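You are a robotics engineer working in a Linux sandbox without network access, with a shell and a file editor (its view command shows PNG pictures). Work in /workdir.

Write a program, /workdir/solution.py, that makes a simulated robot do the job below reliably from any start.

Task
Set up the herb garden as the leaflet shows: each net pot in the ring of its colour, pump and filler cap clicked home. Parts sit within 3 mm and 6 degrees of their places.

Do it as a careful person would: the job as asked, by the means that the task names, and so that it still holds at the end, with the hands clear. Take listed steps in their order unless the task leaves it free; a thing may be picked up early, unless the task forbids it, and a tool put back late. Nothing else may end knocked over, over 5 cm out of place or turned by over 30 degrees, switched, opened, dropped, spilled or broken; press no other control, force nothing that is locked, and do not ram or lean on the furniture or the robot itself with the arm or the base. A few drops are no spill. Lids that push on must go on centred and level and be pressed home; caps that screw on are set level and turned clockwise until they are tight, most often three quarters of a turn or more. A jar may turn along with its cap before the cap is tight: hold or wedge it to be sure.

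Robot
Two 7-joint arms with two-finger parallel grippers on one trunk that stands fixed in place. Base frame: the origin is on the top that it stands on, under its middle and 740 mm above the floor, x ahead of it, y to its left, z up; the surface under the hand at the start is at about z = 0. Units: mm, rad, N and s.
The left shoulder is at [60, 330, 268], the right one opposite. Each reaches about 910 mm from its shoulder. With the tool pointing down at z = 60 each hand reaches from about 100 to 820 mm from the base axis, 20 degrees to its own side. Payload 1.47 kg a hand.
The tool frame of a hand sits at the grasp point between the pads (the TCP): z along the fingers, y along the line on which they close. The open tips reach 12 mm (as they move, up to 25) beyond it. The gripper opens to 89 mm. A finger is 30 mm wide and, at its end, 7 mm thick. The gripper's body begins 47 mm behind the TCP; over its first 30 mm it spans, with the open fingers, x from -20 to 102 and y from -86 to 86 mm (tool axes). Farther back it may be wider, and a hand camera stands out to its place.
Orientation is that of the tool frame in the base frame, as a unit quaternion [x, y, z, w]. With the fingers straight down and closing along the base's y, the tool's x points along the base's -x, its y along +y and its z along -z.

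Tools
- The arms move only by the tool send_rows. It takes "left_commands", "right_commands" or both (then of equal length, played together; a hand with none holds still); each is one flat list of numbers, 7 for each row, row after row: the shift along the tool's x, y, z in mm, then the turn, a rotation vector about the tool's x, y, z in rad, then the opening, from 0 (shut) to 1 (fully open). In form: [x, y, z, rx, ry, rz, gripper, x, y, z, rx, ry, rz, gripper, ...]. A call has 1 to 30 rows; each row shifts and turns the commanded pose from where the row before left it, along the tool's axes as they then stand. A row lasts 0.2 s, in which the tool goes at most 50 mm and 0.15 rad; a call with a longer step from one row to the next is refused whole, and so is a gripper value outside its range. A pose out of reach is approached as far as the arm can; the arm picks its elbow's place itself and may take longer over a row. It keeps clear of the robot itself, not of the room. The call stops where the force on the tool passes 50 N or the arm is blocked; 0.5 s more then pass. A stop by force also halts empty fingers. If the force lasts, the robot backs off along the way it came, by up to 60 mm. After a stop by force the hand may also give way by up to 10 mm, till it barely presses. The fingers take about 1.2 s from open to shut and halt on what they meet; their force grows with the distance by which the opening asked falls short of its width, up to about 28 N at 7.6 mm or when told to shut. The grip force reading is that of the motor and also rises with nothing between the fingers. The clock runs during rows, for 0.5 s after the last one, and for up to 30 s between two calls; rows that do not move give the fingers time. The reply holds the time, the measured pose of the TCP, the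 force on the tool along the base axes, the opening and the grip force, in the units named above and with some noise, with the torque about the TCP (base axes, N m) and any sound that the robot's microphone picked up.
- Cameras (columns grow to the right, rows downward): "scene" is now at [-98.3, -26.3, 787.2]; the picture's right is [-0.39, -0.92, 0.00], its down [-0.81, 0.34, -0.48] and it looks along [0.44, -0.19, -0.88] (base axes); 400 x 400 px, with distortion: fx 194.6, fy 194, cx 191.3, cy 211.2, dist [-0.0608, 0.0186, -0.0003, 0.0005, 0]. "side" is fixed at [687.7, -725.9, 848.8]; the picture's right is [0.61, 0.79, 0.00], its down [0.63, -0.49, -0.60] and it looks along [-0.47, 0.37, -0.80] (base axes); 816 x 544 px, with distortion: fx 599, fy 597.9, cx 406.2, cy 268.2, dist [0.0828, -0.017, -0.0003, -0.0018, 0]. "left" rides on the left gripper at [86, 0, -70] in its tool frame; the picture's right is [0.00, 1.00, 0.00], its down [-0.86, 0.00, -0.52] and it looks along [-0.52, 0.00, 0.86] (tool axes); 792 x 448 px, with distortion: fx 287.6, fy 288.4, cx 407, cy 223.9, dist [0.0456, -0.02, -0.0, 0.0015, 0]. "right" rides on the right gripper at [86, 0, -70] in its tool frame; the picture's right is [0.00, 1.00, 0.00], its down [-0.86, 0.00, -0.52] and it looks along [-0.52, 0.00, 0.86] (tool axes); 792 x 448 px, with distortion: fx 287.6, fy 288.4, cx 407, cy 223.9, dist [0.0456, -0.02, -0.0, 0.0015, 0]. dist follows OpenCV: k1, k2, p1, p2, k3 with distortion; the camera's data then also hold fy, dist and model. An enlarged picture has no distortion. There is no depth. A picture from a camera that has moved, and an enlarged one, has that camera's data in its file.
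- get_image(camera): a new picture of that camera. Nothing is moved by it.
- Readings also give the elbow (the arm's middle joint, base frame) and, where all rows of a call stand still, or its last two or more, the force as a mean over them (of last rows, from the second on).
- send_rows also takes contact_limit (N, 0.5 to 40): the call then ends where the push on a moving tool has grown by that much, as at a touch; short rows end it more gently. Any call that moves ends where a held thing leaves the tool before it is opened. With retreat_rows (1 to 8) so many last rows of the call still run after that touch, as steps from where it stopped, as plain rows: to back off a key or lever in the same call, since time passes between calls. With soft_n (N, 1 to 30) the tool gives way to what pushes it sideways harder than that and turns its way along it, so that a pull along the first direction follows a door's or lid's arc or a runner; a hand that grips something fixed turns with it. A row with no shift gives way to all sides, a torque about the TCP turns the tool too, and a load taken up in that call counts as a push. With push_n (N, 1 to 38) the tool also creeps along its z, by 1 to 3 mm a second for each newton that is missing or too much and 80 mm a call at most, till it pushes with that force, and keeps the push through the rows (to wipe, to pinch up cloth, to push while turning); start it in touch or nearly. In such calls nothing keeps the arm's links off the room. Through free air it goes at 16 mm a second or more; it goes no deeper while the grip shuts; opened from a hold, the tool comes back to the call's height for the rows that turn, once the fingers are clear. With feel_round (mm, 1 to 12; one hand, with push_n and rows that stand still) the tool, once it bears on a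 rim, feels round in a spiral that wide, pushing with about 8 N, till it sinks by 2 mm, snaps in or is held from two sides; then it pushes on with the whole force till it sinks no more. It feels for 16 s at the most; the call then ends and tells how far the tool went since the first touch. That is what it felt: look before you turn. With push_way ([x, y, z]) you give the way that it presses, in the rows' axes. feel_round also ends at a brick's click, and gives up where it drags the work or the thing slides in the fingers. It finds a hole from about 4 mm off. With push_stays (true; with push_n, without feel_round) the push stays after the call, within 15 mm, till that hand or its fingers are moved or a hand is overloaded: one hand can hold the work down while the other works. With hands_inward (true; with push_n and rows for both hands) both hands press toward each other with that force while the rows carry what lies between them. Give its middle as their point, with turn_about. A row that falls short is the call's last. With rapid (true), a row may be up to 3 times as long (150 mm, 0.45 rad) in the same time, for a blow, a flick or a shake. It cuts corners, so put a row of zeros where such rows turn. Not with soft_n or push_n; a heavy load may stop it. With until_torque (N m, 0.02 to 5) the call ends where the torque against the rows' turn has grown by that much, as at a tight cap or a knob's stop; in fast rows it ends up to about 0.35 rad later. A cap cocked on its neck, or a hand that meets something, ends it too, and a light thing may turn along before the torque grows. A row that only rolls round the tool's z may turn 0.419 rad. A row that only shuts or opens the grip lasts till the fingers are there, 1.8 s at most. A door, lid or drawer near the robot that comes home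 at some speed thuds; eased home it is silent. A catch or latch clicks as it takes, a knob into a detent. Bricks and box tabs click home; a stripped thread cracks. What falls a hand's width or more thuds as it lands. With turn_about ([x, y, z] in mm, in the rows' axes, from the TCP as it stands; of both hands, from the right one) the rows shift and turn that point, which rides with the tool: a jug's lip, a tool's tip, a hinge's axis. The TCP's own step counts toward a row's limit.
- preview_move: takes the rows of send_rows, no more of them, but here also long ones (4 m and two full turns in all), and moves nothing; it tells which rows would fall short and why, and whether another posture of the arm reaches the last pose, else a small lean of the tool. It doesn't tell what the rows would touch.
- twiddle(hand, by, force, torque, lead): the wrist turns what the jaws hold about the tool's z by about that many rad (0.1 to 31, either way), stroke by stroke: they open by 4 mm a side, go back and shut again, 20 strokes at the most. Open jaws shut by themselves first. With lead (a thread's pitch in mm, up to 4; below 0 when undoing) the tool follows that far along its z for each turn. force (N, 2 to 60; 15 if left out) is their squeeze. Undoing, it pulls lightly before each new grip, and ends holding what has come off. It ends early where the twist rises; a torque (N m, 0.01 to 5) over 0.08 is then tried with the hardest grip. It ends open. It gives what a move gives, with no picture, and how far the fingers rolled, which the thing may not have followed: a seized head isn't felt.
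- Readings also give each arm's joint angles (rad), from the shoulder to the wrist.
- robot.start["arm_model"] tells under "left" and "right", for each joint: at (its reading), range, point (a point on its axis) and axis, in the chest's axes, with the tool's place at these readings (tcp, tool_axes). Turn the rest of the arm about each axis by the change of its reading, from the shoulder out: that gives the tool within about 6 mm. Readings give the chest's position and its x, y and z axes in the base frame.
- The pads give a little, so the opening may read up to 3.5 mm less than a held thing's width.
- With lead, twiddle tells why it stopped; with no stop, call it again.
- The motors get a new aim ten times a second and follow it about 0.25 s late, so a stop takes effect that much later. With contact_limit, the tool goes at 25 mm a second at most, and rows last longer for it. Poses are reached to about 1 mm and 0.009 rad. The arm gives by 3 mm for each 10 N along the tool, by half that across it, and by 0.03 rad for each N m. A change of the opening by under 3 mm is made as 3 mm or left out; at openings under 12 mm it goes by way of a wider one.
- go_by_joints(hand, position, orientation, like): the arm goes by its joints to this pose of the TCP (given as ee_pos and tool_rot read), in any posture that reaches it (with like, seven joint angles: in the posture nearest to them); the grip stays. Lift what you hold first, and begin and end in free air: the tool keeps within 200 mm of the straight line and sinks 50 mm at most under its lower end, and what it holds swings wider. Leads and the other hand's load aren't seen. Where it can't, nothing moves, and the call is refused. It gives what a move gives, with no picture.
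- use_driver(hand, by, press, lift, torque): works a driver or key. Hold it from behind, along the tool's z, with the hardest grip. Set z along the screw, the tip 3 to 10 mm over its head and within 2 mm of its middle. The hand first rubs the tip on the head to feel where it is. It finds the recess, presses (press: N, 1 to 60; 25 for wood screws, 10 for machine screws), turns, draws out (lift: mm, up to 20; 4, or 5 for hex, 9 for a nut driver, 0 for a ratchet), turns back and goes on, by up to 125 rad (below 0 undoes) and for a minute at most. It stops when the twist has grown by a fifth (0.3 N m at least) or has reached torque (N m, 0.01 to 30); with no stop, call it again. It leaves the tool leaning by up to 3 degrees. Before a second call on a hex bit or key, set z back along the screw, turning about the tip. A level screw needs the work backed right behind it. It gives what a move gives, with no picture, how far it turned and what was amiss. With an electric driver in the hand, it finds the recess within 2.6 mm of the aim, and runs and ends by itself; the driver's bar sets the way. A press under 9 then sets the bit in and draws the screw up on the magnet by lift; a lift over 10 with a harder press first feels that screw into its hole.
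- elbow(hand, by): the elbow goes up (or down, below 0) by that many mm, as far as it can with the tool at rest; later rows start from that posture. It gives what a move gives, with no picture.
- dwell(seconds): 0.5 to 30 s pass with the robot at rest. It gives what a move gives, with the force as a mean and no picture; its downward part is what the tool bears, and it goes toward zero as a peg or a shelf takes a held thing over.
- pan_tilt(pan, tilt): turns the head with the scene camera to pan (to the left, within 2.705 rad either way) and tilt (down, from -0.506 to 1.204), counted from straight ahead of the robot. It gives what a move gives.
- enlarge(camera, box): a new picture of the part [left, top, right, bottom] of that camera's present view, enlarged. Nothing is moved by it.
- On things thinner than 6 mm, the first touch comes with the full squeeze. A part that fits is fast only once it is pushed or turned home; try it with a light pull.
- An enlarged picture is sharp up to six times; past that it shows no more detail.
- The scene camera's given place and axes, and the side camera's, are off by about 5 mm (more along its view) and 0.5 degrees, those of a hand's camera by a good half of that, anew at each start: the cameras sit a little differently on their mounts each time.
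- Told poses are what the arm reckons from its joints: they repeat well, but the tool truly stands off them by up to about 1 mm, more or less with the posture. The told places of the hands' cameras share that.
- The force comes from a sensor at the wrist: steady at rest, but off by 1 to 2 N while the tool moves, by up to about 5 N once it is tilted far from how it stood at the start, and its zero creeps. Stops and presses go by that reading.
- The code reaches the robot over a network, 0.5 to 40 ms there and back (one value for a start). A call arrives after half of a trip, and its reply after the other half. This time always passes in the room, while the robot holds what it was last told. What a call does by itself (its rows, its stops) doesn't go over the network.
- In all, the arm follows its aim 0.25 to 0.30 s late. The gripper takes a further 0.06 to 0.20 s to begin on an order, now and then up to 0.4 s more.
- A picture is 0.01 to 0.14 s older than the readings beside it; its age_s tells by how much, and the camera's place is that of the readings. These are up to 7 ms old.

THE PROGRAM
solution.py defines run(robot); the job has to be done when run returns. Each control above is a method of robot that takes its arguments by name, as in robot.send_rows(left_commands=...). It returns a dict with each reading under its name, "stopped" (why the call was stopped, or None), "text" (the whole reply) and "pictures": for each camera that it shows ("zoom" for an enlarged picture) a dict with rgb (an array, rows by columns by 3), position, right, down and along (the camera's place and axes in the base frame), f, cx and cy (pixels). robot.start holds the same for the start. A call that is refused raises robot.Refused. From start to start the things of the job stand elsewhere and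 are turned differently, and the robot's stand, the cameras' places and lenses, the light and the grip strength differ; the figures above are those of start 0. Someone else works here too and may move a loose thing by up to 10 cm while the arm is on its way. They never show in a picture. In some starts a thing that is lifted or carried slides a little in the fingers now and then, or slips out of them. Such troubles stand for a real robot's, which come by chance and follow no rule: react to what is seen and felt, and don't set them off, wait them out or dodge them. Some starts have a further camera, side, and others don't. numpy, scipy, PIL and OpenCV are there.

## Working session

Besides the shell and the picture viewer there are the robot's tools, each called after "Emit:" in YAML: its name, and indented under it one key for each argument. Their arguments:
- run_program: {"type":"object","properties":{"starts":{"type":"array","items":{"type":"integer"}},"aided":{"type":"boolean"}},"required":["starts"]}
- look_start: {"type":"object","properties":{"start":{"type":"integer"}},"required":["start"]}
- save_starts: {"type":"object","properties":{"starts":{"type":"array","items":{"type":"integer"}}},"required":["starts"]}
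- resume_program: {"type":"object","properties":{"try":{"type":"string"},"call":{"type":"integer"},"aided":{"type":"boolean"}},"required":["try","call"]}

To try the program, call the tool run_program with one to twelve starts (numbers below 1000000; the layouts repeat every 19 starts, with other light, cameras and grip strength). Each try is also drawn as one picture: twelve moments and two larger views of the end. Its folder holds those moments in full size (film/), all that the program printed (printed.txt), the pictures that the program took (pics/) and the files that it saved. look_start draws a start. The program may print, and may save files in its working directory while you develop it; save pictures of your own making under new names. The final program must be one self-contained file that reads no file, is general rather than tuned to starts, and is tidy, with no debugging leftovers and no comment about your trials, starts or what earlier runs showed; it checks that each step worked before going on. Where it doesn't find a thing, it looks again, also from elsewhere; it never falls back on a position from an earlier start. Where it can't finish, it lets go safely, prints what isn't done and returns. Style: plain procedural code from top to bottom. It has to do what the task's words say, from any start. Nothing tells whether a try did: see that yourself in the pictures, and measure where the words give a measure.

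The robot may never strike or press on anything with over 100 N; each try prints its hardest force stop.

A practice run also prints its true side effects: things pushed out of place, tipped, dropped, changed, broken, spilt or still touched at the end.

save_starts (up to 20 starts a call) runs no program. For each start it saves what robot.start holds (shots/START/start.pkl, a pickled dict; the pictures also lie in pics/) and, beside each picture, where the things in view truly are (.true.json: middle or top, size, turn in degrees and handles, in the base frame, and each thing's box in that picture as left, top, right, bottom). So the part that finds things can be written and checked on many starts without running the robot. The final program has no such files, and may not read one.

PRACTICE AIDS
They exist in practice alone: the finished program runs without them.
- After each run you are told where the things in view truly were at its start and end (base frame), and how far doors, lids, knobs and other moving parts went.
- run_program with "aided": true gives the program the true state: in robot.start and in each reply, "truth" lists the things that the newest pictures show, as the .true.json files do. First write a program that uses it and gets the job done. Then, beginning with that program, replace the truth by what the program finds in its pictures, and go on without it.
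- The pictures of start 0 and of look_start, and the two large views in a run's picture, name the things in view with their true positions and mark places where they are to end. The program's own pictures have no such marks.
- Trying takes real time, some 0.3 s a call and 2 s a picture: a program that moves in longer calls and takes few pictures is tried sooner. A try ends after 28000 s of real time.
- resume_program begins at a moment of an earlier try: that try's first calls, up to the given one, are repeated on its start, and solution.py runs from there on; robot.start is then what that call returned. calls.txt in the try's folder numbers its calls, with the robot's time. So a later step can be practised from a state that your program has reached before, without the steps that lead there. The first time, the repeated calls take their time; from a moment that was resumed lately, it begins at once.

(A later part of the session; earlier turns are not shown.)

```bash
cd /workdir && cat src/c_find.py src/d_move.py
```

```text
# ---------------------------------------------------------------- finding the parts

CELL = 2.0
PLAN_X, PLAN_Y = np.arange(-60, 700, CELL), np.arange(-820, 820, CELL)

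# Ranges of hue (degrees), saturation and value, once the tank has been made white.
COLOURS = {
    "green": [(95, 150, 0.4, 1, 0.04, 9)],
    "purple": [(250, 310, 0.4, 1, 0.03, 9)],
    "yellow": [(43, 72, 0.52, 1, 0.25, 9), (31, 43, 0.78, 1, 0.2, 9)],
    "orange": [(4, 33, 0.7, 1, 0.2, 9)],
    "red": [(-14, 8, 0.5, 1, 0.22, 9)],
    "brown": [(5, 28, 0.35, 0.92, 0.2, 0.56), (0, 35, 0.4, 1, 0.03, 0.2)],
    "blue": [(200, 240, 0.32, 1, 0.12, 9), (205, 235, 0.22, 1, 0.7, 9)],
    "black and blue": [(-30, 45, 0, 0.35, 0, 0.55), (180, 330, 0, 0.35, 0, 0.55), (-30, 330, 0, 0.8, 0, 0.16),
                       (200, 240, 0.32, 1, 0.12, 9)],
    "white": [(-30, 330, 0, 0.2, 0.68, 9), (180, 260, 0, 0.35, 0.95, 9)],
    "white and green": [(-30, 330, 0, 0.2, 0.68, 9), (180, 260, 0, 0.35, 0.95, 9), (95, 150, 0.3, 1, 0.4, 9)],
}
# How far each kind of part leans in the ways in which it can come to rest.
RESTS = {"float": (0, 1.57), "pump": (0, 1.57), "pot": (0, 1.38, np.pi), "plug": (0, 1.455, np.pi),
         "cap": (0, 1.57, np.pi), "lamp": (0, -0.35), "post": (1.57, 1.25, 0.9)}


def plan_point(index, z):
    return np.array([PLAN_X[index[0]], PLAN_Y[index[1]], z])


def plan_cells(points):
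    """Column and row in the plan."""
    return (points[..., 1::-1] - [PLAN_Y[0], PLAN_X[0]]) / CELL


def paint(image, outlines, value):
    for outline in outlines:
        cv2.fillConvexPoly(image, cv2.convexHull(np.clip(8 * outline, -1e6, 1e6).astype(np.int32)), value, shift=3)
    return image


def outlines_in(view, kind, pose):
    return [project(view, apply(pose, solid)) for solid in SHAPES[kind]["solids"]]


def from_above(view, image, z):
    """An image of the view redrawn on the level plane at height z, and the mask of what it covers."""
    lens = np.array([[view["f"], 0, view["centre"][0]], [0, view["f"], view["centre"][1]], [0, 0, 1]])
    to_pixels = lens @ inverse(camera(view))[:3] @ [[0, CELL, PLAN_X[0]], [CELL, 0, PLAN_Y[0]], [0, 0, z], [0, 0, 1]]
    free = paint(np.ones(image.shape[:2], np.float32), [project(view, box) for box in view["fingers"]], 0)
    flags = cv2.INTER_LINEAR | cv2.WARP_INVERSE_MAP
    drawn, covered = (cv2.warpPerspective(each, to_pixels, (len(PLAN_Y), len(PLAN_X)), flags=flags)
                      for each in (image, free))
    depth = np.add.outer(to_pixels[2, 1] * np.arange(len(PLAN_X)), to_pixels[2, 0] * np.arange(len(PLAN_Y)))
    return drawn, cv2.erode(covered, np.ones((3, 3))) * (depth + to_pixels[2, 2] > 0) > 0.99


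def peaks(scores, least, apart, most):
    """The indices of the highest scores that lie some way apart."""
    scores, found = scores.astype(np.float32), []
    while len(found) < most and scores.max() > least:
        found.append(np.unravel_index(scores.argmax(), scores.shape))
        cv2.circle(scores, (int(found[-1][1]), int(found[-1][0])), int(apart / CELL), -1, -1)
    return found


def colours_at(views, points, blockers):
    colours = []
    for view in views:
        columns, rows = project(view, points[in_sight(view, points, blockers)]).astype(int).T
        colours += list(view["smooth"][rows, columns])
    return np.reshape(colours, (-1, 3))


def white_point(views, tank):
    """The colour of the tank's floor where it is brightest without being overexposed."""
    floor = apply(tank, grid(np.arange(-50, 51, 10), np.arange(-110, 111, 10), [FLOOR_Z + 0.1]))
    colours = colours_at(views, floor, [("tank", tank)])
    colours = colours[np.argsort(colours.max(1) % 250)[-len(colours) // 10:]]
    return np.median(colours / colours.mean(1, keepdims=True), 0).astype(np.float32) ** 0.85


def disc(diameter):
    return cv2.getStructuringElement(cv2.MORPH_ELLIPSE, (int(diameter / CELL) | 1,) * 2)


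def map_table(views, tank):
    """Makes masks of the plan: where the table is, where it is bare and where boards lie on it."""
    around = apply(tank, grid([-80, 110, 130, 150], np.arange(-120, 121, 10)))
    votes = seen = 0
    for hand in HANDS:
        own = [view for view in views if view["hand"] == hand]
        colour = np.median(unit(colours_at(own, around, [("tank", tank)])), 0)
        for view in own:
            alike = np.linalg.norm(unit(view["smooth"]) - colour, axis=2) < 0.06
            drawn, covered = from_above(view, alike.astype(np.float32), 0)
            votes, seen = votes + drawn * covered, seen + covered
    state.bare = cv2.morphologyEx((votes > 0.6 * seen).astype(np.uint8), cv2.MORPH_OPEN, disc(30))
    table = paint(state.bare.copy(), [np.argwhere(state.bare)[:, ::-1]], 1)
    state.table = cv2.erode(table, disc(40), borderValue=0)
    state.boards = cv2.morphologyEx(table - state.bare, cv2.MORPH_OPEN, disc(90))


def colour_mask(view, colour):
    if "hsv" not in view:
        balanced = view["smooth"] / state.white[view["hand"]] / 255
        hue, saturation, value = cv2.split(cv2.cvtColor(balanced, cv2.COLOR_RGB2HSV))
        view["hsv"] = cv2.merge([(hue + 30) % 360 - 30, saturation, value])
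    return np.any([cv2.inRange(view["hsv"], limits[::2], limits[1::2]) for limits in COLOURS[colour]], 0)


def colour_plans(views, colour, z, blockers):
    """For each view, a plan that is positive where the colour is, negative where it is not and 0 where unknown."""
    plans = []
    for view in views:
        image = np.where(colour_mask(view, colour), 1, -0.7).astype(np.float32)
        for kind, pose in blockers:
            if in_sight(view, apply(pose, SHAPES[kind]["points"][::10])).any():
                paint(image, outlines_in(view, kind, pose), 0)
        eye = camera(view)[:3, 3]
        shrink = cv2.getRotationMatrix2D(tuple(plan_cells(eye)), 0, 1 - z / eye[2])
        over_table = cv2.warpAffine(state.table, shrink, state.table.shape[::-1])
        plans.append(np.multiply(*from_above(view, image, z)) * over_table)
    return np.array(plans)


def colour_share(kind, colour, pose, views, blockers):
    """The share of a part's silhouettes that has its colour."""
    inside = matching = 0
    for view in views:
        points = apply(pose, SHAPES[kind]["inside"])
        columns, rows = project(view, points[in_sight(view, points, blockers)]).round().astype(int).T
        if len(rows):
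            inside, matching = inside + len(rows), matching + colour_mask(view, colour)[rows, columns].sum()
    return matching / (inside + 5)


def resting(kind, spot, leaning, turn):
    """The pose of a part that rests with its middle over a spot of the ground."""
    axes = about_z(turn) @ about_y(leaning)
    return frame(spot - [*(axes @ SHAPES[kind]["middle"])[:2], (SHAPES[kind]["corners"] @ axes[2]).min()], axes)


def silhouette_match(kind, pose, views, plans, index, z, reach):
    """Shifts a pose, by up to reach cells, to where its silhouettes cover most of the colour; gives score and pose."""
    half = int(np.ptp(SHAPES[kind]["corners"], axis=0).max() / 2 / CELL) + 14
    size, total = 2 * (half + reach) + 1, 0
    for view, plan in zip(views, plans):
        eye = camera(view)[:3, 3]
        rays = [apply(pose, solid) - eye for solid in SHAPES[kind]["solids"]]
        outlines = [plan_cells(eye + ray * (z - eye[2]) / ray[:, 2:]) - index[::-1] + half for ray in rays]
        stencil = paint(np.zeros((2 * half + 1,) * 2, np.float32), outlines, 1)
        window = cv2.getRectSubPix(plan, (size, size), (float(index[1]), float(index[0])))
        total = total + cv2.matchTemplate(window, stencil, cv2.TM_CCORR) / len(views)
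    shift = CELL * (np.array(np.unravel_index(total.argmax(), total.shape)) - reach)
    return total.max(), shifted(pose, [*shift, 0])


def colour_guesses(kind, colour, views, ground, leanings, area, blockers):
    """For each patch of a part's colour, the score and the pose that explain it best at each leaning."""
    z, large = ground + 18, kind in ("lamp", "post")
    plans = colour_plans(views, colour, z, blockers)
    marks = colour_plans(views, colour.split()[-1], z, blockers) if " " in colour else plans
    share, marked = ((each > 0).sum(0) / ((each != 0).sum(0) + 1.0) for each in (plans, marks))
    patches = np.maximum(0, cv2.GaussianBlur(share, (0, 0), 5) - (not large) * cv2.GaussianBlur(share, (0, 0), 16))
    patches = np.sqrt(patches * (cv2.GaussianBlur(marked, (0, 0), 3) + 0.03))
    guesses = []
    for index in peaks(patches * area, 0.08, 110 if large else 30, 5):
        seeing = [k for k, plan in enumerate(plans)
                  if np.abs(cv2.getRectSubPix(plan, (9, 9), (float(index[1]), float(index[0])))).mean() > 0.1]
        for leaning in leanings if seeing else ():
            turns = np.radians(np.arange(0, 360, 8 if large else 20 if 0 < leaning < 3 else 360))
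            matches = [silhouette_match(kind, resting(kind, plan_point(index, ground), leaning, turn),
                                        [views[k] for k in seeing], plans[seeing], index, z, 55 if large else 12)
                       for turn in turns]
            for ends in ([matches] if len(turns) == 1 else opposite_ends(matches)):
                guesses.append(max(ends, key=lambda match: match[0]))
    return guesses


def opposite_ends(matches):
    """Splits matches at evenly spaced turns into those near the best one and those that face the other way."""
    best, count = int(np.argmax([score for score, _ in matches])), len(matches)
    return [[matches[(best + side + k) % count] for k in (-1, 0, 1)] for side in (0, count // 2)]


def outline_guesses(kind, views, rest, z, turns, area, most):
    """Poses, shifted and turned from a pose of rest, whose level edges at height z match those seen from above."""
    field, count = 0, 0.3
    for view in views:
        drawn, covered = from_above(view, view["smooth"], z)
        gx, gy = (cv2.Sobel(drawn, -1, *order, scale=1 / 8) for order in ((0, 1), (1, 0)))
        xx, yy, xy = (gx * gx).sum(2), (gy * gy).sum(2), (gx * gy).sum(2)
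        field = field + covered[..., None] * np.dstack([xx - yy, 2 * xy]) / (xx + yy + 9)[..., None]
        count = count + covered
    field = cv2.GaussianBlur((field / count[..., None]).astype(np.float32), (0, 0), 0.7)
    points, ways = apply(rest, SHAPES[kind]["points"]), SHAPES[kind]["ways"] @ rest[:3, :3].T
    level = (np.abs(points[:, 2] - z) < 4) & (np.abs(ways[:, 2]) < 0.1)
    half = int(np.linalg.norm(points[level, :2], axis=1).max() / CELL) + 2
    scores = []
    for turn in turns:
        cells = np.rint(points[level] @ about_z(turn).T / CELL).astype(int)[:, :2] + half
        doubled = 2 * (np.arctan2(ways[level, 1], ways[level, 0]) + turn)
        stencil = np.zeros((2 * half + 1, 2 * half + 1, 2), np.float32)
        np.add.at(stencil, tuple(cells.T), -np.column_stack([np.cos(doubled), np.sin(doubled)]) / level.sum())
        scores.append(sum(cv2.filter2D(field[..., k], -1, stencil[..., k], borderType=cv2.BORDER_CONSTANT)
                          for k in range(2)))
    scores = np.array(scores)
    return [frame(plan_point(index, 0), about_z(turns[scores[(slice(None), *index)].argmax()])) @ rest
            for index in peaks(scores.max(0) * area, 0.1, 20, most)]


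# ---------------------------------------------------------------- moving

def tool_pose(hand):
    return frame(state.reading[hand + "_ee_pos"], Rotation.from_quat(state.reading[hand + "_tool_rot"]).as_matrix())


def jaw_width(hand):
    return state.reading[hand + "_gripper_width"]


def pointing_down(position, yaw, pitch=0.0):
    """A tool pose; at yaw 0 the camera is on the robot's side of the fingers."""
    return frame(position, about_z(yaw) @ about_y(pitch) @ DOWN)


def polar(hand, pose):
    """Radius, azimuth and height round the hand's shoulder, the wrist's roll and the tool's lean (two numbers)."""
    x, y = pose[:2, 3] - SHOULDER[hand]
    azimuth, tilt = np.arctan2(y, x), turn_between(-UP, pose[:3, 2])
    roll = wrap(heading(rot(-tilt) @ pose[:3, :3] @ DOWN) - azimuth - np.pi)
    return np.array([np.hypot(x, y), azimuth, pose[2, 3], roll, *(about_z(-azimuth) @ tilt)[:2]])


def from_polar(hand, place):
    radius, azimuth, z, roll, *tilt = place
    x, y = SHOULDER[hand] + radius * np.array([np.cos(azimuth), np.sin(azimuth)])
    return frame((x, y, z), about_z(azimuth) @ rot([*tilt, 0]) @ about_z(roll + np.pi) @ DOWN)


def upright(hand, pose):
    """The nearest pose in easy reach with the fingers straight down."""
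    radius, azimuth, z, roll, *_ = polar(hand, pose)
    return from_polar(hand, (np.clip(radius, 260, 600), azimuth, z, roll, 0, 0))


def arc(hand, start, goal, step=40.0, turn=0.135):
    """Poses on a way round the shoulder, on which the wrist never rolls through its stop."""
    first = polar(hand, start)
    span = polar(hand, goal) - first
    length = np.linalg.norm([span[0], span[1] * (first[0] + max(span[0], 0)), span[2]])
    leaning = np.linalg.norm([first[4:], first[4:] + span[4:]], axis=1).max()
    angle = np.hypot(span[1] + span[3], np.linalg.norm(span[4:])) + leaning * min(abs(span[1]), abs(span[3]))
    count = int(max(length / step, angle / turn)) + 1
    return [from_polar(hand, first + span * k / count) for k in range(1, count + 1)]


def line(start, goal, step=40.0):
    shift, turn = goal[:3, 3] - start[:3, 3], rotvec(goal @ inverse(start))
    count = int(max(np.linalg.norm(shift) / step, np.linalg.norm(turn) / 0.135)) + 1
    return [frame(start[:3, 3] + shift * k / count, rot(turn * k / count) @ start[:3, :3])
            for k in range(1, count + 1)]


def commands(hand, poses):
    steps = [inverse(a) @ b for a, b in zip([state.aim[hand], *poses], poses)]
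    return {hand + "_commands": [float(x) for step in steps for x in (*step[:3, 3], *rotvec(step), state.opening[hand])]}


def play(hand, poses, **options):
    """Takes the tool through the poses; returns why it was stopped, if it was."""
    for first in range(0, len(poses), 30):
        batch = poses[first:first + 30]
        state.reading = state.robot.send_rows(**commands(hand, batch), **options)
        state.snapped |= bool(re.search("heard:.*(snap|click)", state.reading["text"]))
        miss = inverse(batch[-1]) @ tool_pose(hand)
        far = np.linalg.norm(miss[:3, 3]) > 2 or np.linalg.norm(rotvec(miss)) > 0.02
        share = 1.0 if far or state.reading["stopped"] else 0.3
        state.aim[hand] = batch[-1] @ frame(share * miss[:3, 3], rot(share * rotvec(miss)))
        if state.held and "left the tool" in (state.reading["stopped"] or ""):
            raise Trouble(f"the {state.held.part.name} has slipped out")
        if state.reading["stopped"]:
            return state.reading["stopped"]
    return None


def follow(hand, poses):
    """Takes the tool through the poses and makes sure that it has arrived."""
    goal = poses[-1]
    for _ in range(3):
        stopped = play(hand, [*poses, goal])
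        miss = inverse(goal) @ tool_pose(hand)
        distance, angle = np.linalg.norm(miss[:3, 3]), np.linalg.norm(rotvec(miss))
        if stopped or distance > 25 or angle > 0.15:
            break
        if distance < 2 and angle < 0.02:
            return
        poses = line(state.aim[hand], goal)
    raise Trouble(f"the {hand} hand did not arrive ({stopped or 'out of reach'})")


def in_reach(hand, *goals, skip=0):
    """Whether the arm can go to each of the goals in turn; the ways to the first skip of them do not count."""
    poses, counted = [state.aim[hand]], 1
    for k, goal in enumerate(goals):
        poses += arc(hand, poses[-1], goal, 150, 0.6)
        counted = len(poses) - 1 if k < skip else counted
    chosen = np.unique(np.linspace(1, len(poses) - 1, 30).round().astype(int))
    try:
        text = state.robot.preview_move(**commands(hand, [poses[k] for k in chosen]))["text"]
    except state.robot.Refused:
        return False
    if "fall short" not in text:
        return True
    rows = re.findall(r"\d+", text.split("fall short")[1].split("(")[0])
    return bool(rows) and all(chosen[int(row) - 1] < counted for row in rows)


def set_jaws(hand, width):
    state.opening[hand] = float(np.clip(width / FULL_WIDTH, 0, 1))
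    play(hand, [state.aim[hand]] * 2)


def at_height(pose, z):
    return shifted(pose, (z - pose[2, 3]) * UP)
```

```bash
cd /workdir && cat src/e_world.py
```

```text
# ---------------------------------------------------------------- what stands where

ROUND = ("float", "pump", "pot", "plug", "dome", "cap")


def scenery(*apart_from):
    """Kind and pose of all that is known to stand on the table."""
    return state.fixtures + [(part.kind, part.pose) for part in state.parts.values()
                             if part.pose is not None and part.name not in [each.name for each in apart_from]]


def goal_of(part):
    return state.parts[part.base].pose @ part.seat


def lose(part):
    """Notes that a part has to be looked for, round the place where it was."""
    part.pose, part.last_pose, part.done = None, part.pose, False


def move_assembly(pose):
    """Notes a new pose of the tank; all that is fitted to it goes along."""
    change = pose @ inverse(state.parts["tank"].pose)
    for part in state.parts.values():
        if part.done or part.kind == "tank":
            part.pose = change @ part.pose


def take_view(hand, points=None):
    """Enlarges the part of the hand camera's picture that holds the points, or else all that is above the fingers."""
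    lens = state.robot.start["pictures"][hand]
    size, centre = np.array(lens["rgb"].shape[1::-1]), np.array([lens["cx"], lens["cy"]])
    if points is None:
        spot, half = centre * [1, 0], 0.31 * size
    else:
        local = apply(inverse(tool_pose(hand) @ state.camera_on_tool[hand] @ state.mount[hand]), points)
        pixels = np.clip(centre + lens["f"] * local[:, :2] / np.maximum(local[:, 2:], 10), 0, size)
        spot = (pixels.min(0) + pixels.max(0)) / 2
        half = size / 2 * np.clip(1.1 * (np.ptp(pixels, axis=0) / size).max(), 0.3, 1)
    spot = np.clip(spot, half, size - half)
    box = [int(x) for x in (*(spot - half), *(spot + half))]
    return make_view(hand, state.robot.enlarge(camera=hand, box=box)["pictures"]["zoom"], jaw_width(hand))


def showing(views, kind, pose):
    least = 0.3 if len(views) > 1 else 0.12
    return [view for view in views if in_sight(view, apply(pose, SHAPES[kind]["points"][::3])).mean() > least]


def merit(part, pose, views, blockers):
    """How well the views bear out a pose: 0 if they do not."""
    support = edge_support(part.kind, pose, views, blockers)
    share = colour_share(part.kind, part.colour, pose, views, blockers) if part.colour else 1
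    return support + share if support > 0.42 and share > 0.25 and 1.5 * support + share > 1.23 else 0


def measure(part, guess, views, shift, turn, rough=1):
    """Fits a part near a guess; gives the merit and the pose."""
    views = showing(views, part.kind, guess)
    if not views:
        return 0, guess
    blockers = in_the_way(part.kind, guess, views, scenery(part))
    turn = np.multiply(turn, (1, 1, part.kind not in ROUND))
    pose = fit(part.kind, guess, views, doubt(shift, turn, turn_axes=guess), blockers, rough)
    return merit(part, pose, views, blockers), pose


def ground_levels(spot):
    """The heights of the level surfaces on which a thing may rest at a spot."""
    for name, floor in (("deck", 5), ("tank", FLOOR_Z)):
        pose = state.parts[name].pose
        if pose is not None and (np.abs(apply(inverse(pose), spot)[:2]) < (56, 126)).all():
            return [pose[2, 3] + floor]
    return [0, 8]


def settled(part, pose):
    """The pose made exactly upright and set down on the ground, where it nearly is so."""
    if lean(pose) < 0.06:
        pose = nudged(part.kind, pose, np.r_[0, 0, 0, turn_between(pose[:3, 2], UP)])
    foot = apply(pose, SHAPES[part.kind]["corners"])[:, 2].min()
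    gap = min((level - foot for level in ground_levels(pose[:3, 3])), key=abs)
    return shifted(pose, gap * UP) if part.kind in ROUND and abs(gap) < 5 else pose


def guesses_for(part, views, area):
    """Rough poses of a part, each with the shift and the turns by which it may be off.

    A part that has been lost may have fallen onto other things and may lean in any way.
    """
    kind, others, guesses, lost = part.kind, scenery(part), [], part.last_pose is not None
    grounds = (4, 30, LEDGE_Z + 5, 85) if lost else (4,)
    if part.colour or kind == "post" and lost:
        open_to = ("tank", "dome") if kind == "pump" else ("tank", "deck", "dome") if kind in ROUND else ()
        known = [each for each in others if each[0] not in open_to]
        leanings = RESTS[kind] + (0.4, 0.8, 1.15, 1.95, 2.35, 2.75) * (lost and kind in ROUND)
        scored = [each for ground in grounds
                  for each in colour_guesses(kind, part.colour or "white", views, ground, leanings, area, known)]
        off = (6, (0.1, 0.1, 0.06)) if kind not in ROUND else (4, (0.15, 0.15, 0)) if lost else (3, (0.12, 0.05, 0))
        guesses += [(pose, *off) for score, pose in sorted(scored, key=lambda each: -each[0])[:8 * len(grounds)]]
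    if not part.colour:
        free = area.copy()
        for other, pose in others:
            if other not in ("tank", "deck", "rack"):
                paint(free, [plan_cells(apply(pose, solid)) for solid in SHAPES[other]["solids"]], 0)
        rise, top, turns, most, turn = {"deck": (16, 5, range(-180, 180, 4), 2, (0.005, 0.005, 0.03)),
                                        "post": (4, 170, range(-45, 45, 10), 8, (0.005, 0.005, 0.1)),
                                        "dome": (2, 34, [0], 6, 0.1)}[kind]
        for foot in np.add(grounds, rise):
            guesses += [(pose, 3, turn) for pose in
                        outline_guesses(kind, views, frame(foot * UP), foot + top, np.radians(turns), free, most)]
    return guesses


def search(part, views, area, least=0):
    """Looks for a part in the views, within an area of the plan, and notes where it is."""
    guesses = guesses_for(part, views, area)
    guesses += [(goal_of(each), 3, 0.05) for each in state.parts.values() if each.kind == part.kind and each.base
                and (each.base == "tank" or state.parts[each.base].done) and not each.done]
    found = [measure(part, guess, views, shift, turn, rough=2) for guess, shift, turn in guesses]
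    taken = [middle(kind, pose) for kind, pose in scenery(part) if kind == part.kind]
    found = [(score, pose) for score, pose in found
             if score > least and all(np.linalg.norm(middle(part.kind, pose) - spot) > 22 for spot in taken)]
    part.pose = settled(part, max(found, key=lambda each: each[0])[1]) if found else None
    return bool(found)


def find_tank(views):
    """The tank's pose, or None. Each view is judged by itself, as the cameras may not yet be calibrated."""
    found = [(0.55, None)]
    for guess in outline_guesses("tank", views, frame(), RIM_Z, np.radians(range(-180, 180, 4)), state.table, 2):
        for pose in (guess, guess @ frame(axes=about_z(np.pi))):
            seeing = showing(views, "tank", pose)
            pose = fit("tank", pose, seeing, doubt((3, 3, 0), (0, 0, 0.03)), rough=2)
            supports = [edge_support("tank", fit("tank", pose, [view], doubt((3, 3, 4), (0, 0, 0.01))), [view])
                        for view in seeing]
            found.append((sum(supports) / (len(supports) + 0.2), pose))
    return max(found, key=lambda each: each[0])[1]


def ring_colours(views):
    """The colour of each of the deck's rings."""
    shares = np.zeros((4, 4))
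    for view in views:
        for row, y in enumerate(RING_Y):
            points = apply(state.parts["deck"].pose, circle(23, 5, RING_X, y))
            columns, rows = project(view, points[in_sight(view, points)]).astype(int).T
            shares[row] += [colour_mask(view, colour)[rows, columns].sum() if len(rows) else 0
                            for colour in POT_COLOURS]
    return [POT_COLOURS[k] for k in linear_sum_assignment(shares, maximize=True)[1]]


# ---------------------------------------------------------------- keeping clear of things

def obstacles(things):
    """Points on the surfaces of the boards and the things."""
    cells = np.argwhere(state.boards[::3, ::3]) * 3
    boards = np.column_stack([PLAN_X[cells[:, 0]], PLAN_Y[cells[:, 1]], np.full(len(cells), 8.0)])
    return np.vstack([boards] + [apply(pose, SHAPES[kind]["skin"]) for kind, pose in things])


def hand_boxes(width, widest=None):
    return finger_boxes(width, widest) + [np.add(box, (-5, 5) * 3) for box in BODY_BOXES + CAMERA_BOXES]


def clearance(pose, boxes, points):
    """The least distance, up to 30 mm, from boxes that ride on the tool to the points and to the table."""
    low, high = np.reshape(boxes, (-1, 3, 2)).transpose(2, 0, 1)
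    gap = min(30, (apply(pose, (low + high) / 2)[:, 2] - (high - low) / 2 @ np.abs(pose[2, :3])).min())
    local = apply(inverse(pose), points)
    local = local[((local > low.min(0) - 30) & (local < high.max(0) + 30)).all(1)]
    for box_low, box_high in zip(low, high):
        outside = np.maximum(np.maximum(box_low - local, local - box_high), 0)
        gap = np.sqrt((outside * outside).sum(1).min(initial=max(gap, 0) ** 2))
    return gap


def routes(hand, start, goal):
    """Stations on ways up, across and down, ever higher, and also by way of upright poses."""
    for z in np.arange(min(start[2, 3], goal[2, 3]), 426, 25):
        up, over = (at_height(pose, max(z, pose[2, 3])) for pose in (start, goal))
        yield [up, over]
        yield [up, upright(hand, up), upright(hand, over), over]
        yield [upright(hand, up), upright(hand, over)]


def travel(hand, goal):
    """Goes to a goal by the lowest route on which the hand and what it holds clear everything."""
    start, held = state.aim[hand], state.held if state.held and state.held.hand == hand else None
    boxes = hand_boxes(*sorted([jaw_width(hand), FULL_WIDTH * state.opening[hand]]))
    points = obstacles([(kind, pose) for kind, pose in (scenery(held.part) if held else scenery())
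                        if kind not in ("column", "pole")])
    if held:
        for solid in SHAPES[held.part.kind]["solids"]:
            corners = apply(held.pose, solid)
            boxes.append(np.column_stack([corners.min(0), corners.max(0)]).ravel())
    first, last = (min(20, clearance(pose, boxes, points) - 3) for pose in (start, goal))
    for stations in routes(hand, start, goal):
        legs = [(a, b, need) for a, b, need in zip([start, *stations], [*stations, goal],
                                                   [first, *[20] * (len(stations) - 1), last])
                if not np.allclose(a, b, atol=0.01)]
        if (all(clearance(pose, boxes, points) >= need for a, b, need in legs[::-1] for pose in [a, *arc(hand, a, b)])
                and in_reach(hand, *stations, goal)):
            return follow(hand, [pose for a, b, _ in legs for pose in [*arc(hand, a, b), b]][:-1] or [goal])
    raise Trouble(f"the {hand} hand has no free way")


def park(hand):
    goal = pointing_down((230, 600 * SIDE[hand], 380), np.pi)
    if np.linalg.norm(state.aim[hand][:3, 3] - goal[:3, 3]) > 10:
        travel(hand, goal)


def make_room(hand):
    """Sends the other hand out of the way."""
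    park(HANDS[1 - HANDS.index(hand)])


# ---------------------------------------------------------------- looking round

SURVEY = ((280, 560, 380, 0), (280, 330, 380, 0), (260, 60, 380, 0),
          (410, 60, 380, 0.3), (410, 330, 380, 0.3), (410, 560, 380, 0.3))
SECOND_SURVEY = ((400, 670, 330, 0.15), (400, 450, 330, 0.15), (400, 190, 330, 0.15),
                 (230, 150, 300, -0.15), (320, 400, 300, -0.15), (200, 620, 300, -0.15))


def survey(stations):
    """Views of the whole table."""
    views = []
    for hand in HANDS:
        make_room(hand)
        for x, y, z, pitch in stations:
            try:
                travel(hand, pointing_down((x, SIDE[hand] * y, z), np.pi, pitch))
                views.append(take_view(hand))
            except Trouble:
                continue
    return views


def viewpoint(hand, spot, roll, distance):
    """The tool pose from which the camera sees a spot just above the fingers."""
    pose = pointing_down((0, 0, 0), np.arctan2(*(spot[:2] - SHOULDER[hand])[::-1]) + np.pi + roll)
    return shifted(pose, spot - apply(pose @ state.camera_on_tool[hand], distance * unit(np.array([0, -0.2, 1]))))


def views_round(hand, spot, stations):
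    """Views of a spot from above, each with a roll of the wrist and a distance."""
    views = []
    for roll, distance in stations:
        try:
            travel(hand, viewpoint(hand, spot, roll, distance))
            views.append(take_view(hand))
        except Trouble:
            continue
    return views


def nearer_hand(spot):
    return "left" if spot[1] > 0 else "right"


def look_at(part):
    """Brings a hand's camera over a part; gives the hand."""
    spot = middle(part.kind, part.pose)
    for hand in sorted(HANDS, key=lambda hand: np.linalg.norm(spot[:2] - SHOULDER[hand])):
        make_room(hand)
        for roll in (0, 1, -1):
            try:
                travel(hand, viewpoint(hand, spot, roll, 230))
                return hand
            except Trouble:
                continue
    raise Trouble(f"no hand can look at the {part.name}")


def look_round(spot, distance):
    make_room(nearer_hand(spot))
    return views_round(nearer_hand(spot), spot, [(roll, distance) for roll in (-1.0, 0.0, 1.0)])


def area_round(spot, radius):
    return state.table * (np.hypot(PLAN_X[:, None] - spot[0], PLAN_Y - spot[1]) < radius)


def search_and_confirm(part, views, area):
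    """Looks for a part in the views and then, from near by, at each place where it seems to be."""
    for _ in range(3):
        if not search(part, views, area):
            break
        spot = middle(part.kind, part.pose)
        if search(part, look_round(spot, 260) or views, area_round(spot, 50), least=1.3 if part.colour else 1.55):
            return True
        area = area * (1 - area_round(spot, 30))
    return False


def find_again(part):
    """Looks for a part round the place where it was, then over the whole table."""
    views, area = [], state.table
    for stations in (None, SURVEY, SECOND_SURVEY):
        if stations:
            views, area = views + survey(stations), state.table
        elif part.last_pose is not None:
            spot = middle(part.kind, part.last_pose) * [1, 1, 0] + 30 * UP
            views, area = look_round(spot, 400), area_round(spot, 220)
        if part.kind != "tank":
            if views and search_and_confirm(part, views, area):
                return
        elif (pose := find_tank(views)) is not None:
            part.pose = part.last_pose
            return move_assembly(pose)
    raise Hopeless(f"the {part.name} is not to be seen")


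def get_bearings():
    """Finds the tank, calibrates the cameras on it and then finds everything else."""
    tank = state.parts["tank"]
    views = survey(SURVEY)
    tank.pose = find_tank(views)
    if tank.pose is None:
        views += survey(SECOND_SURVEY)
        tank.pose = find_tank(views)
    if tank.pose is None:
        raise Hopeless("the tank is not to be seen")
    state.white = {hand: white_point(views, tank.pose) for hand in HANDS}
    search(state.parts["post"], views, state.table)
    leaflet = tank.pose @ frame((208, 0, 0))
    state.fixtures.append(("leaflet", fit("leaflet", leaflet, views, doubt((10, 15, 0), (0, 0, 0.02)), rough=3)))
    for hand in HANDS[::-1]:
        make_room(hand)
        stations = [(roll, distance) for k, roll in enumerate((-2.3, -0.8, 0.8, 2.3))
                    for distance in (410, 190)[::(-1) ** k]]
        own = views_round(hand, apply(tank.pose, RIM_Z * UP), stations)
        own += showing([view for view in views if view["hand"] == hand], "tank", tank.pose)
        tank.pose = calibrate(hand, tank.pose, own)
        state.white[hand] = white_point(own, tank.pose)
    map_table(views, tank.pose)
    for stations in (None, SECOND_SURVEY):
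        missing = [part for part in state.parts.values() if part.pose is None or part.name == "post" and not stations]
        views += survey(stations) if missing and stations else []
        for part in missing:
            search(part, views, state.table)
    if state.parts["post"].pose is not None:
        state.fixtures.append(("rack", state.parts["post"].pose))
    if state.parts["deck"].pose is None:
        raise Hopeless("the deck is not to be seen")
    state.rings = ring_colours(views)
```

```bash
cd /workdir && cat src/f_plan.py
```

```text
# ---------------------------------------------------------------- choosing how to hold a part

# Where the fingertips lie on each kind of part, and how wide it is there.
HOLDS = {"float": [((0, 0, 50), 6), ((0, 0, 10), 24)], "pump": [((0, 0, 12), 32), ((0, 0, 17), 32)],
         "pot": [((0, 0, 36), 42), ((0, 0, 31), 42)], "plug": [((0, 0, 44.5), 28.4), ((0, 0, 34), 28.4)],
         "dome": [((0, 0, 14), 50)], "cap": [((0, 0, 7.5), 24.8), ((0, 0, 11), 24.8)],
         "post": [((0, 0, 142), 16), ((0, 0, 115), 16), ((0, 0, 85), 16)],
         "deck": [((-44, 0, 11.5), 11.2)], "lamp": [((-17, 0, -13), 24.6)]}
BACK_OFF = 70.0
JAW_GAPS = (8.0, 4.0)
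LEAST_ROOM = 1.2


def grips(kind, pitches):
    """Ways to hold a part: the tool's pose on it and its width. With a positive pitch the camera is uppermost."""
    found = []
    for pitch, (rank, (point, width)) in product(pitches, enumerate(HOLDS[kind])):
        if kind == "deck":
            point = point + 15 * abs(pitch) * UP
        if kind == "post" and pitch > 0.6:
            point = np.add(point, (15 * abs(np.cos(pitch)) - 5.5, 0, 0))
        found += [SimpleNamespace(width=width, cost=4 * abs(pitch - pitches[0]) + 2 * rank,
                                  pose=backed_off(pointing_down(point, side, pitch), tip_reach(width)))
                  for side in {"deck": (np.pi / 2, -np.pi / 2), "lamp": (np.pi, 0)}.get(kind, (0,))]
    return found


def end_grips(kind):
    """Ways to hold a round part by its two ends."""
    length = np.ptp(SHAPES[kind]["corners"][:, 2])
    across = backed_off(pointing_down((-5, 0, length / 2), 0, np.pi / 2), tip_reach(length))
    return [SimpleNamespace(width=length, cost=0, pose=across @ frame(axes=about_z(roll)))
            for roll in (np.pi / 2, -np.pi / 2)]


def spun(kind, pose):
    """All the poses in which a part looks the same."""
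    if kind in ROUND:
        pose = frame(pose[:3, 3], about_z(np.arctan2(pose[1, 2], pose[0, 2])) @ about_y(lean(pose)))
    count = 24 if kind in ROUND else 4 if kind == "post" else 1
    ends = [pose, pose @ frame(170 * UP, about_y(np.pi))] if kind == "post" else [pose]
    return [end @ frame(axes=about_z(2 * np.pi * k / count)) for end in ends for k in range(count)]


def backed_off(pose, by=BACK_OFF):
    return pose @ frame(-by * UP)


def strain(hand, pose):
    """How awkward a tool pose is for the arm; infinite if it is not worth asking about."""
    radius, _, _, roll, _, inward = polar(hand, pose)
    wrist = apply(pose, -250 * UP)
    wrist_radius = np.linalg.norm(wrist[:2] - SHOULDER[hand])
    if (abs(roll) > 2.8 or pose[2, 2] > -0.15 or not 162 < wrist_radius < 700 or np.hypot(*wrist[:2]) < 90
            or any(np.allclose(pose, failed, atol=(0.1, 0.1, 0.1, 15)) for failed in state.failed[hand])):
        return np.inf
    cramped = max(0, 230 - min(radius, wrist_radius)) / 50
    return ((0.3 + cramped) * roll ** 2 + max(0, 220 - wrist_radius) / 15 + max(0, wrist_radius - 600) / 15
            + 5 * max(0, -inward - 0.3))


def jaw_gap(pose, width, points):
    """How wide the jaws can stand off a part on the way in or out, and the clearance that this leaves."""
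    def room(gap):
        boxes, least = hand_boxes(width - 2, width + 2 * gap), 30
        for by in (0, 12, 35, BACK_OFF):
            least = min(least, clearance(backed_off(pose, by), boxes, points)) if least > 0 else 0
        return least
    narrow = room(JAW_GAPS[1])
    return (JAW_GAPS[0] if narrow and room(JAW_GAPS[0]) >= min(narrow, 4) - 0.1 else JAW_GAPS[1]), narrow


def rated(hand, poses, width, points):
    """Those of the tool poses that keep clear of the points, each with its cost, the cheapest first."""
    result = []
    for pose in poses:
        cost = strain(hand, pose)
        if cost < np.inf:
            gap, room = jaw_gap(pose, width, points[np.linalg.norm(points - pose[:3, 3], axis=1) < 380])
            if room > LEAST_ROOM:
                result.append((cost + 12 / room + 2 * (gap < JAW_GAPS[0]), pose))
    return sorted(result, key=lambda each: each[0])


def first_in_reach(hand, choices):
    """The first of a few rated poses that the hand can reach, with a little to spare, and lift from; or None."""
    for _, pose in choices[:4]:
        make_room(hand)
        inward = shifted(pose, np.r_[5 * unit(SHOULDER[hand] - pose[:2, 3]), 0])
        if in_reach(hand, backed_off(pose), pose, inward, shifted(pose, BACK_OFF * UP), skip=1):
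            return pose
    return None


def best_pose(hand, poses, width, points):
    return first_in_reach(hand, rated(hand, poses, width, points))


def free_spots(hand, part, points):
    """Spots of bare table with room round them, the more so beside tall things; the handiest come first."""
    size = SHAPES[part.kind]["radius"]
    bare = cv2.erode(state.bare * state.table, disc(2 * size + 10))[::15, ::15]
    spots = np.array([plan_point(15 * index, 0) for index in np.argwhere(bare)]).reshape(-1, 3)
    radii = np.linalg.norm(spots[:, :2] - SHOULDER[hand], axis=1)
    tall = points[points[:, 2] > 10][::4]
    room = np.array([(np.linalg.norm(tall[:, :2] - spot[:2], axis=1) - 0.4 * tall[:, 2]).min() for spot in spots]) - size
    cost = np.linalg.norm(spots - part.pose[:3, 3], axis=1) + np.abs(radii - 400) - 3 * np.minimum(room, 60)
    usable = (radii > 290) & (radii < 600) & (spots[:, 0] > 120) & (room > 12)
    return spots[usable][np.argsort(cost[usable])]


def ways_to(hand, kind, pose, grip, points):
    """The rated tool poses in which a grip meets a part at a pose."""
    return rated(hand, [each @ grip.pose for each in spun(kind, pose)], grip.width, points)


def stopover(hand, part, grip, leaning, points):
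    """A pose on a free spot in which the grip can leave the part; if lying, so that it can be stood up from there."""
    for spot in free_spots(hand, part, points)[:60]:
        towards = np.arctan2(*(SHOULDER[hand] - spot[:2])[::-1])
        for turn in (0, 0.8, -0.8, 1.6, -1.6) if leaning else (np.pi,):
            rest = resting(part.kind, spot, leaning, towards + turn)
            poses = [each @ grip.pose for each in spun(part.kind, rest)[::1 if leaning else 2]]
            choices = rated(hand, [pose for pose in poses if strain(hand, pose) < 2.5], grip.width, points)[:1]
            if choices and leaning:
                next_ways = [way for each in grips(part.kind, (1.1,)) for way in ways_to(hand, part.kind, rest, each, points)]
                choices = choices if any(cost < 8 for cost, _ in next_ways) else []
            pose = first_in_reach(hand, choices)
            if pose is not None:
                return pose @ inverse(grip.pose)
    return None


def stages(part):
    """What to try for a part, in turn: how it is to lean at a stopover (None: straight to its seat), and grips."""
    kind, slight = part.kind, (0, 0.25, -0.25, 0.45, -0.45)
    if kind == "post":
        return [(None, grips(kind, slight + (0.95, 1.1, 1.25))), (1.57, grips(kind, (1.57, 1.3, 1.85)))]
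    if kind not in ROUND:
        return [(None, grips(kind, slight)), (0, grips(kind, slight))]
    lying = np.pi / 2 if kind == "dome" else RESTS[kind][1]
    return [(None, grips(kind, (0,))),
            (0, grips(kind, (0, -0.3, 0.3, -0.5, -0.65) if lean(part.pose) < 0.6 else (0.8, 0.95, 1.1, 1.25))),
            (0, grips(kind, (0.5, 0.65, 1.35))),
            (lying, grips(kind, (1.4, -1.4, 1.7, -1.7, 2, -2, 2.4, -2.4))), (lying, end_grips(kind))]


def plan_move(part, to_try, ignoring=()):
    """Chooses hand, grip and tool pose for taking a part to its seat or to a stopover; None if there is no way."""
    points = obstacles(scenery(part, *ignoring))
    for leaning, some_grips in to_try:
        options = []
        for grip, hand in product(some_grips, HANDS):
            picks = ways_to(hand, part.kind, part.pose, grip, points)
            places = ways_to(hand, part.kind, goal_of(part), grip, points) if picks and leaning is None else [(0, None)]
            if picks and places:
                cost = picks[0][0] + places[0][0] + grip.cost + 1.5 * (state.aim[hand][2, 3] > 370)
                options.append((cost, hand, grip, picks, places))
        for _, hand, grip, picks, places in sorted(options, key=lambda option: option[0]):
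            pick = first_in_reach(hand, picks)
            if pick is None:
                continue
            onward = first_in_reach(hand, places) if leaning is None else stopover(hand, part, grip, leaning, points)
            if onward is not None:
                rest = None if leaning is None else onward
                return SimpleNamespace(part=part, hand=hand, grip=grip, pick=pick, rest=rest)
    return None


def plan_for(part):
    """The next move towards fitting a part: if it is hemmed in, that of a neighbour out of the way."""
    plan = plan_move(part, stages(part))
    if plan:
        return plan
    loose = [other for other in state.parts.values()
             if other is not part and other.kind in ROUND and other.pose is not None and not other.done]
    wish = plan_move(part, stages(part), ignoring=loose)
    for other in loose if wish else ():
        if jaw_gap(wish.pick, wish.grip.width, obstacles([(other.kind, other.pose)]))[1] <= LEAST_ROOM:
            plan = plan_move(other, stages(other)[1:])
            if plan:
                return plan
    state.failed = {hand: [] for hand in HANDS}
    lose(part)
    raise Trouble(f"no hand can get at the {part.name}")
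```

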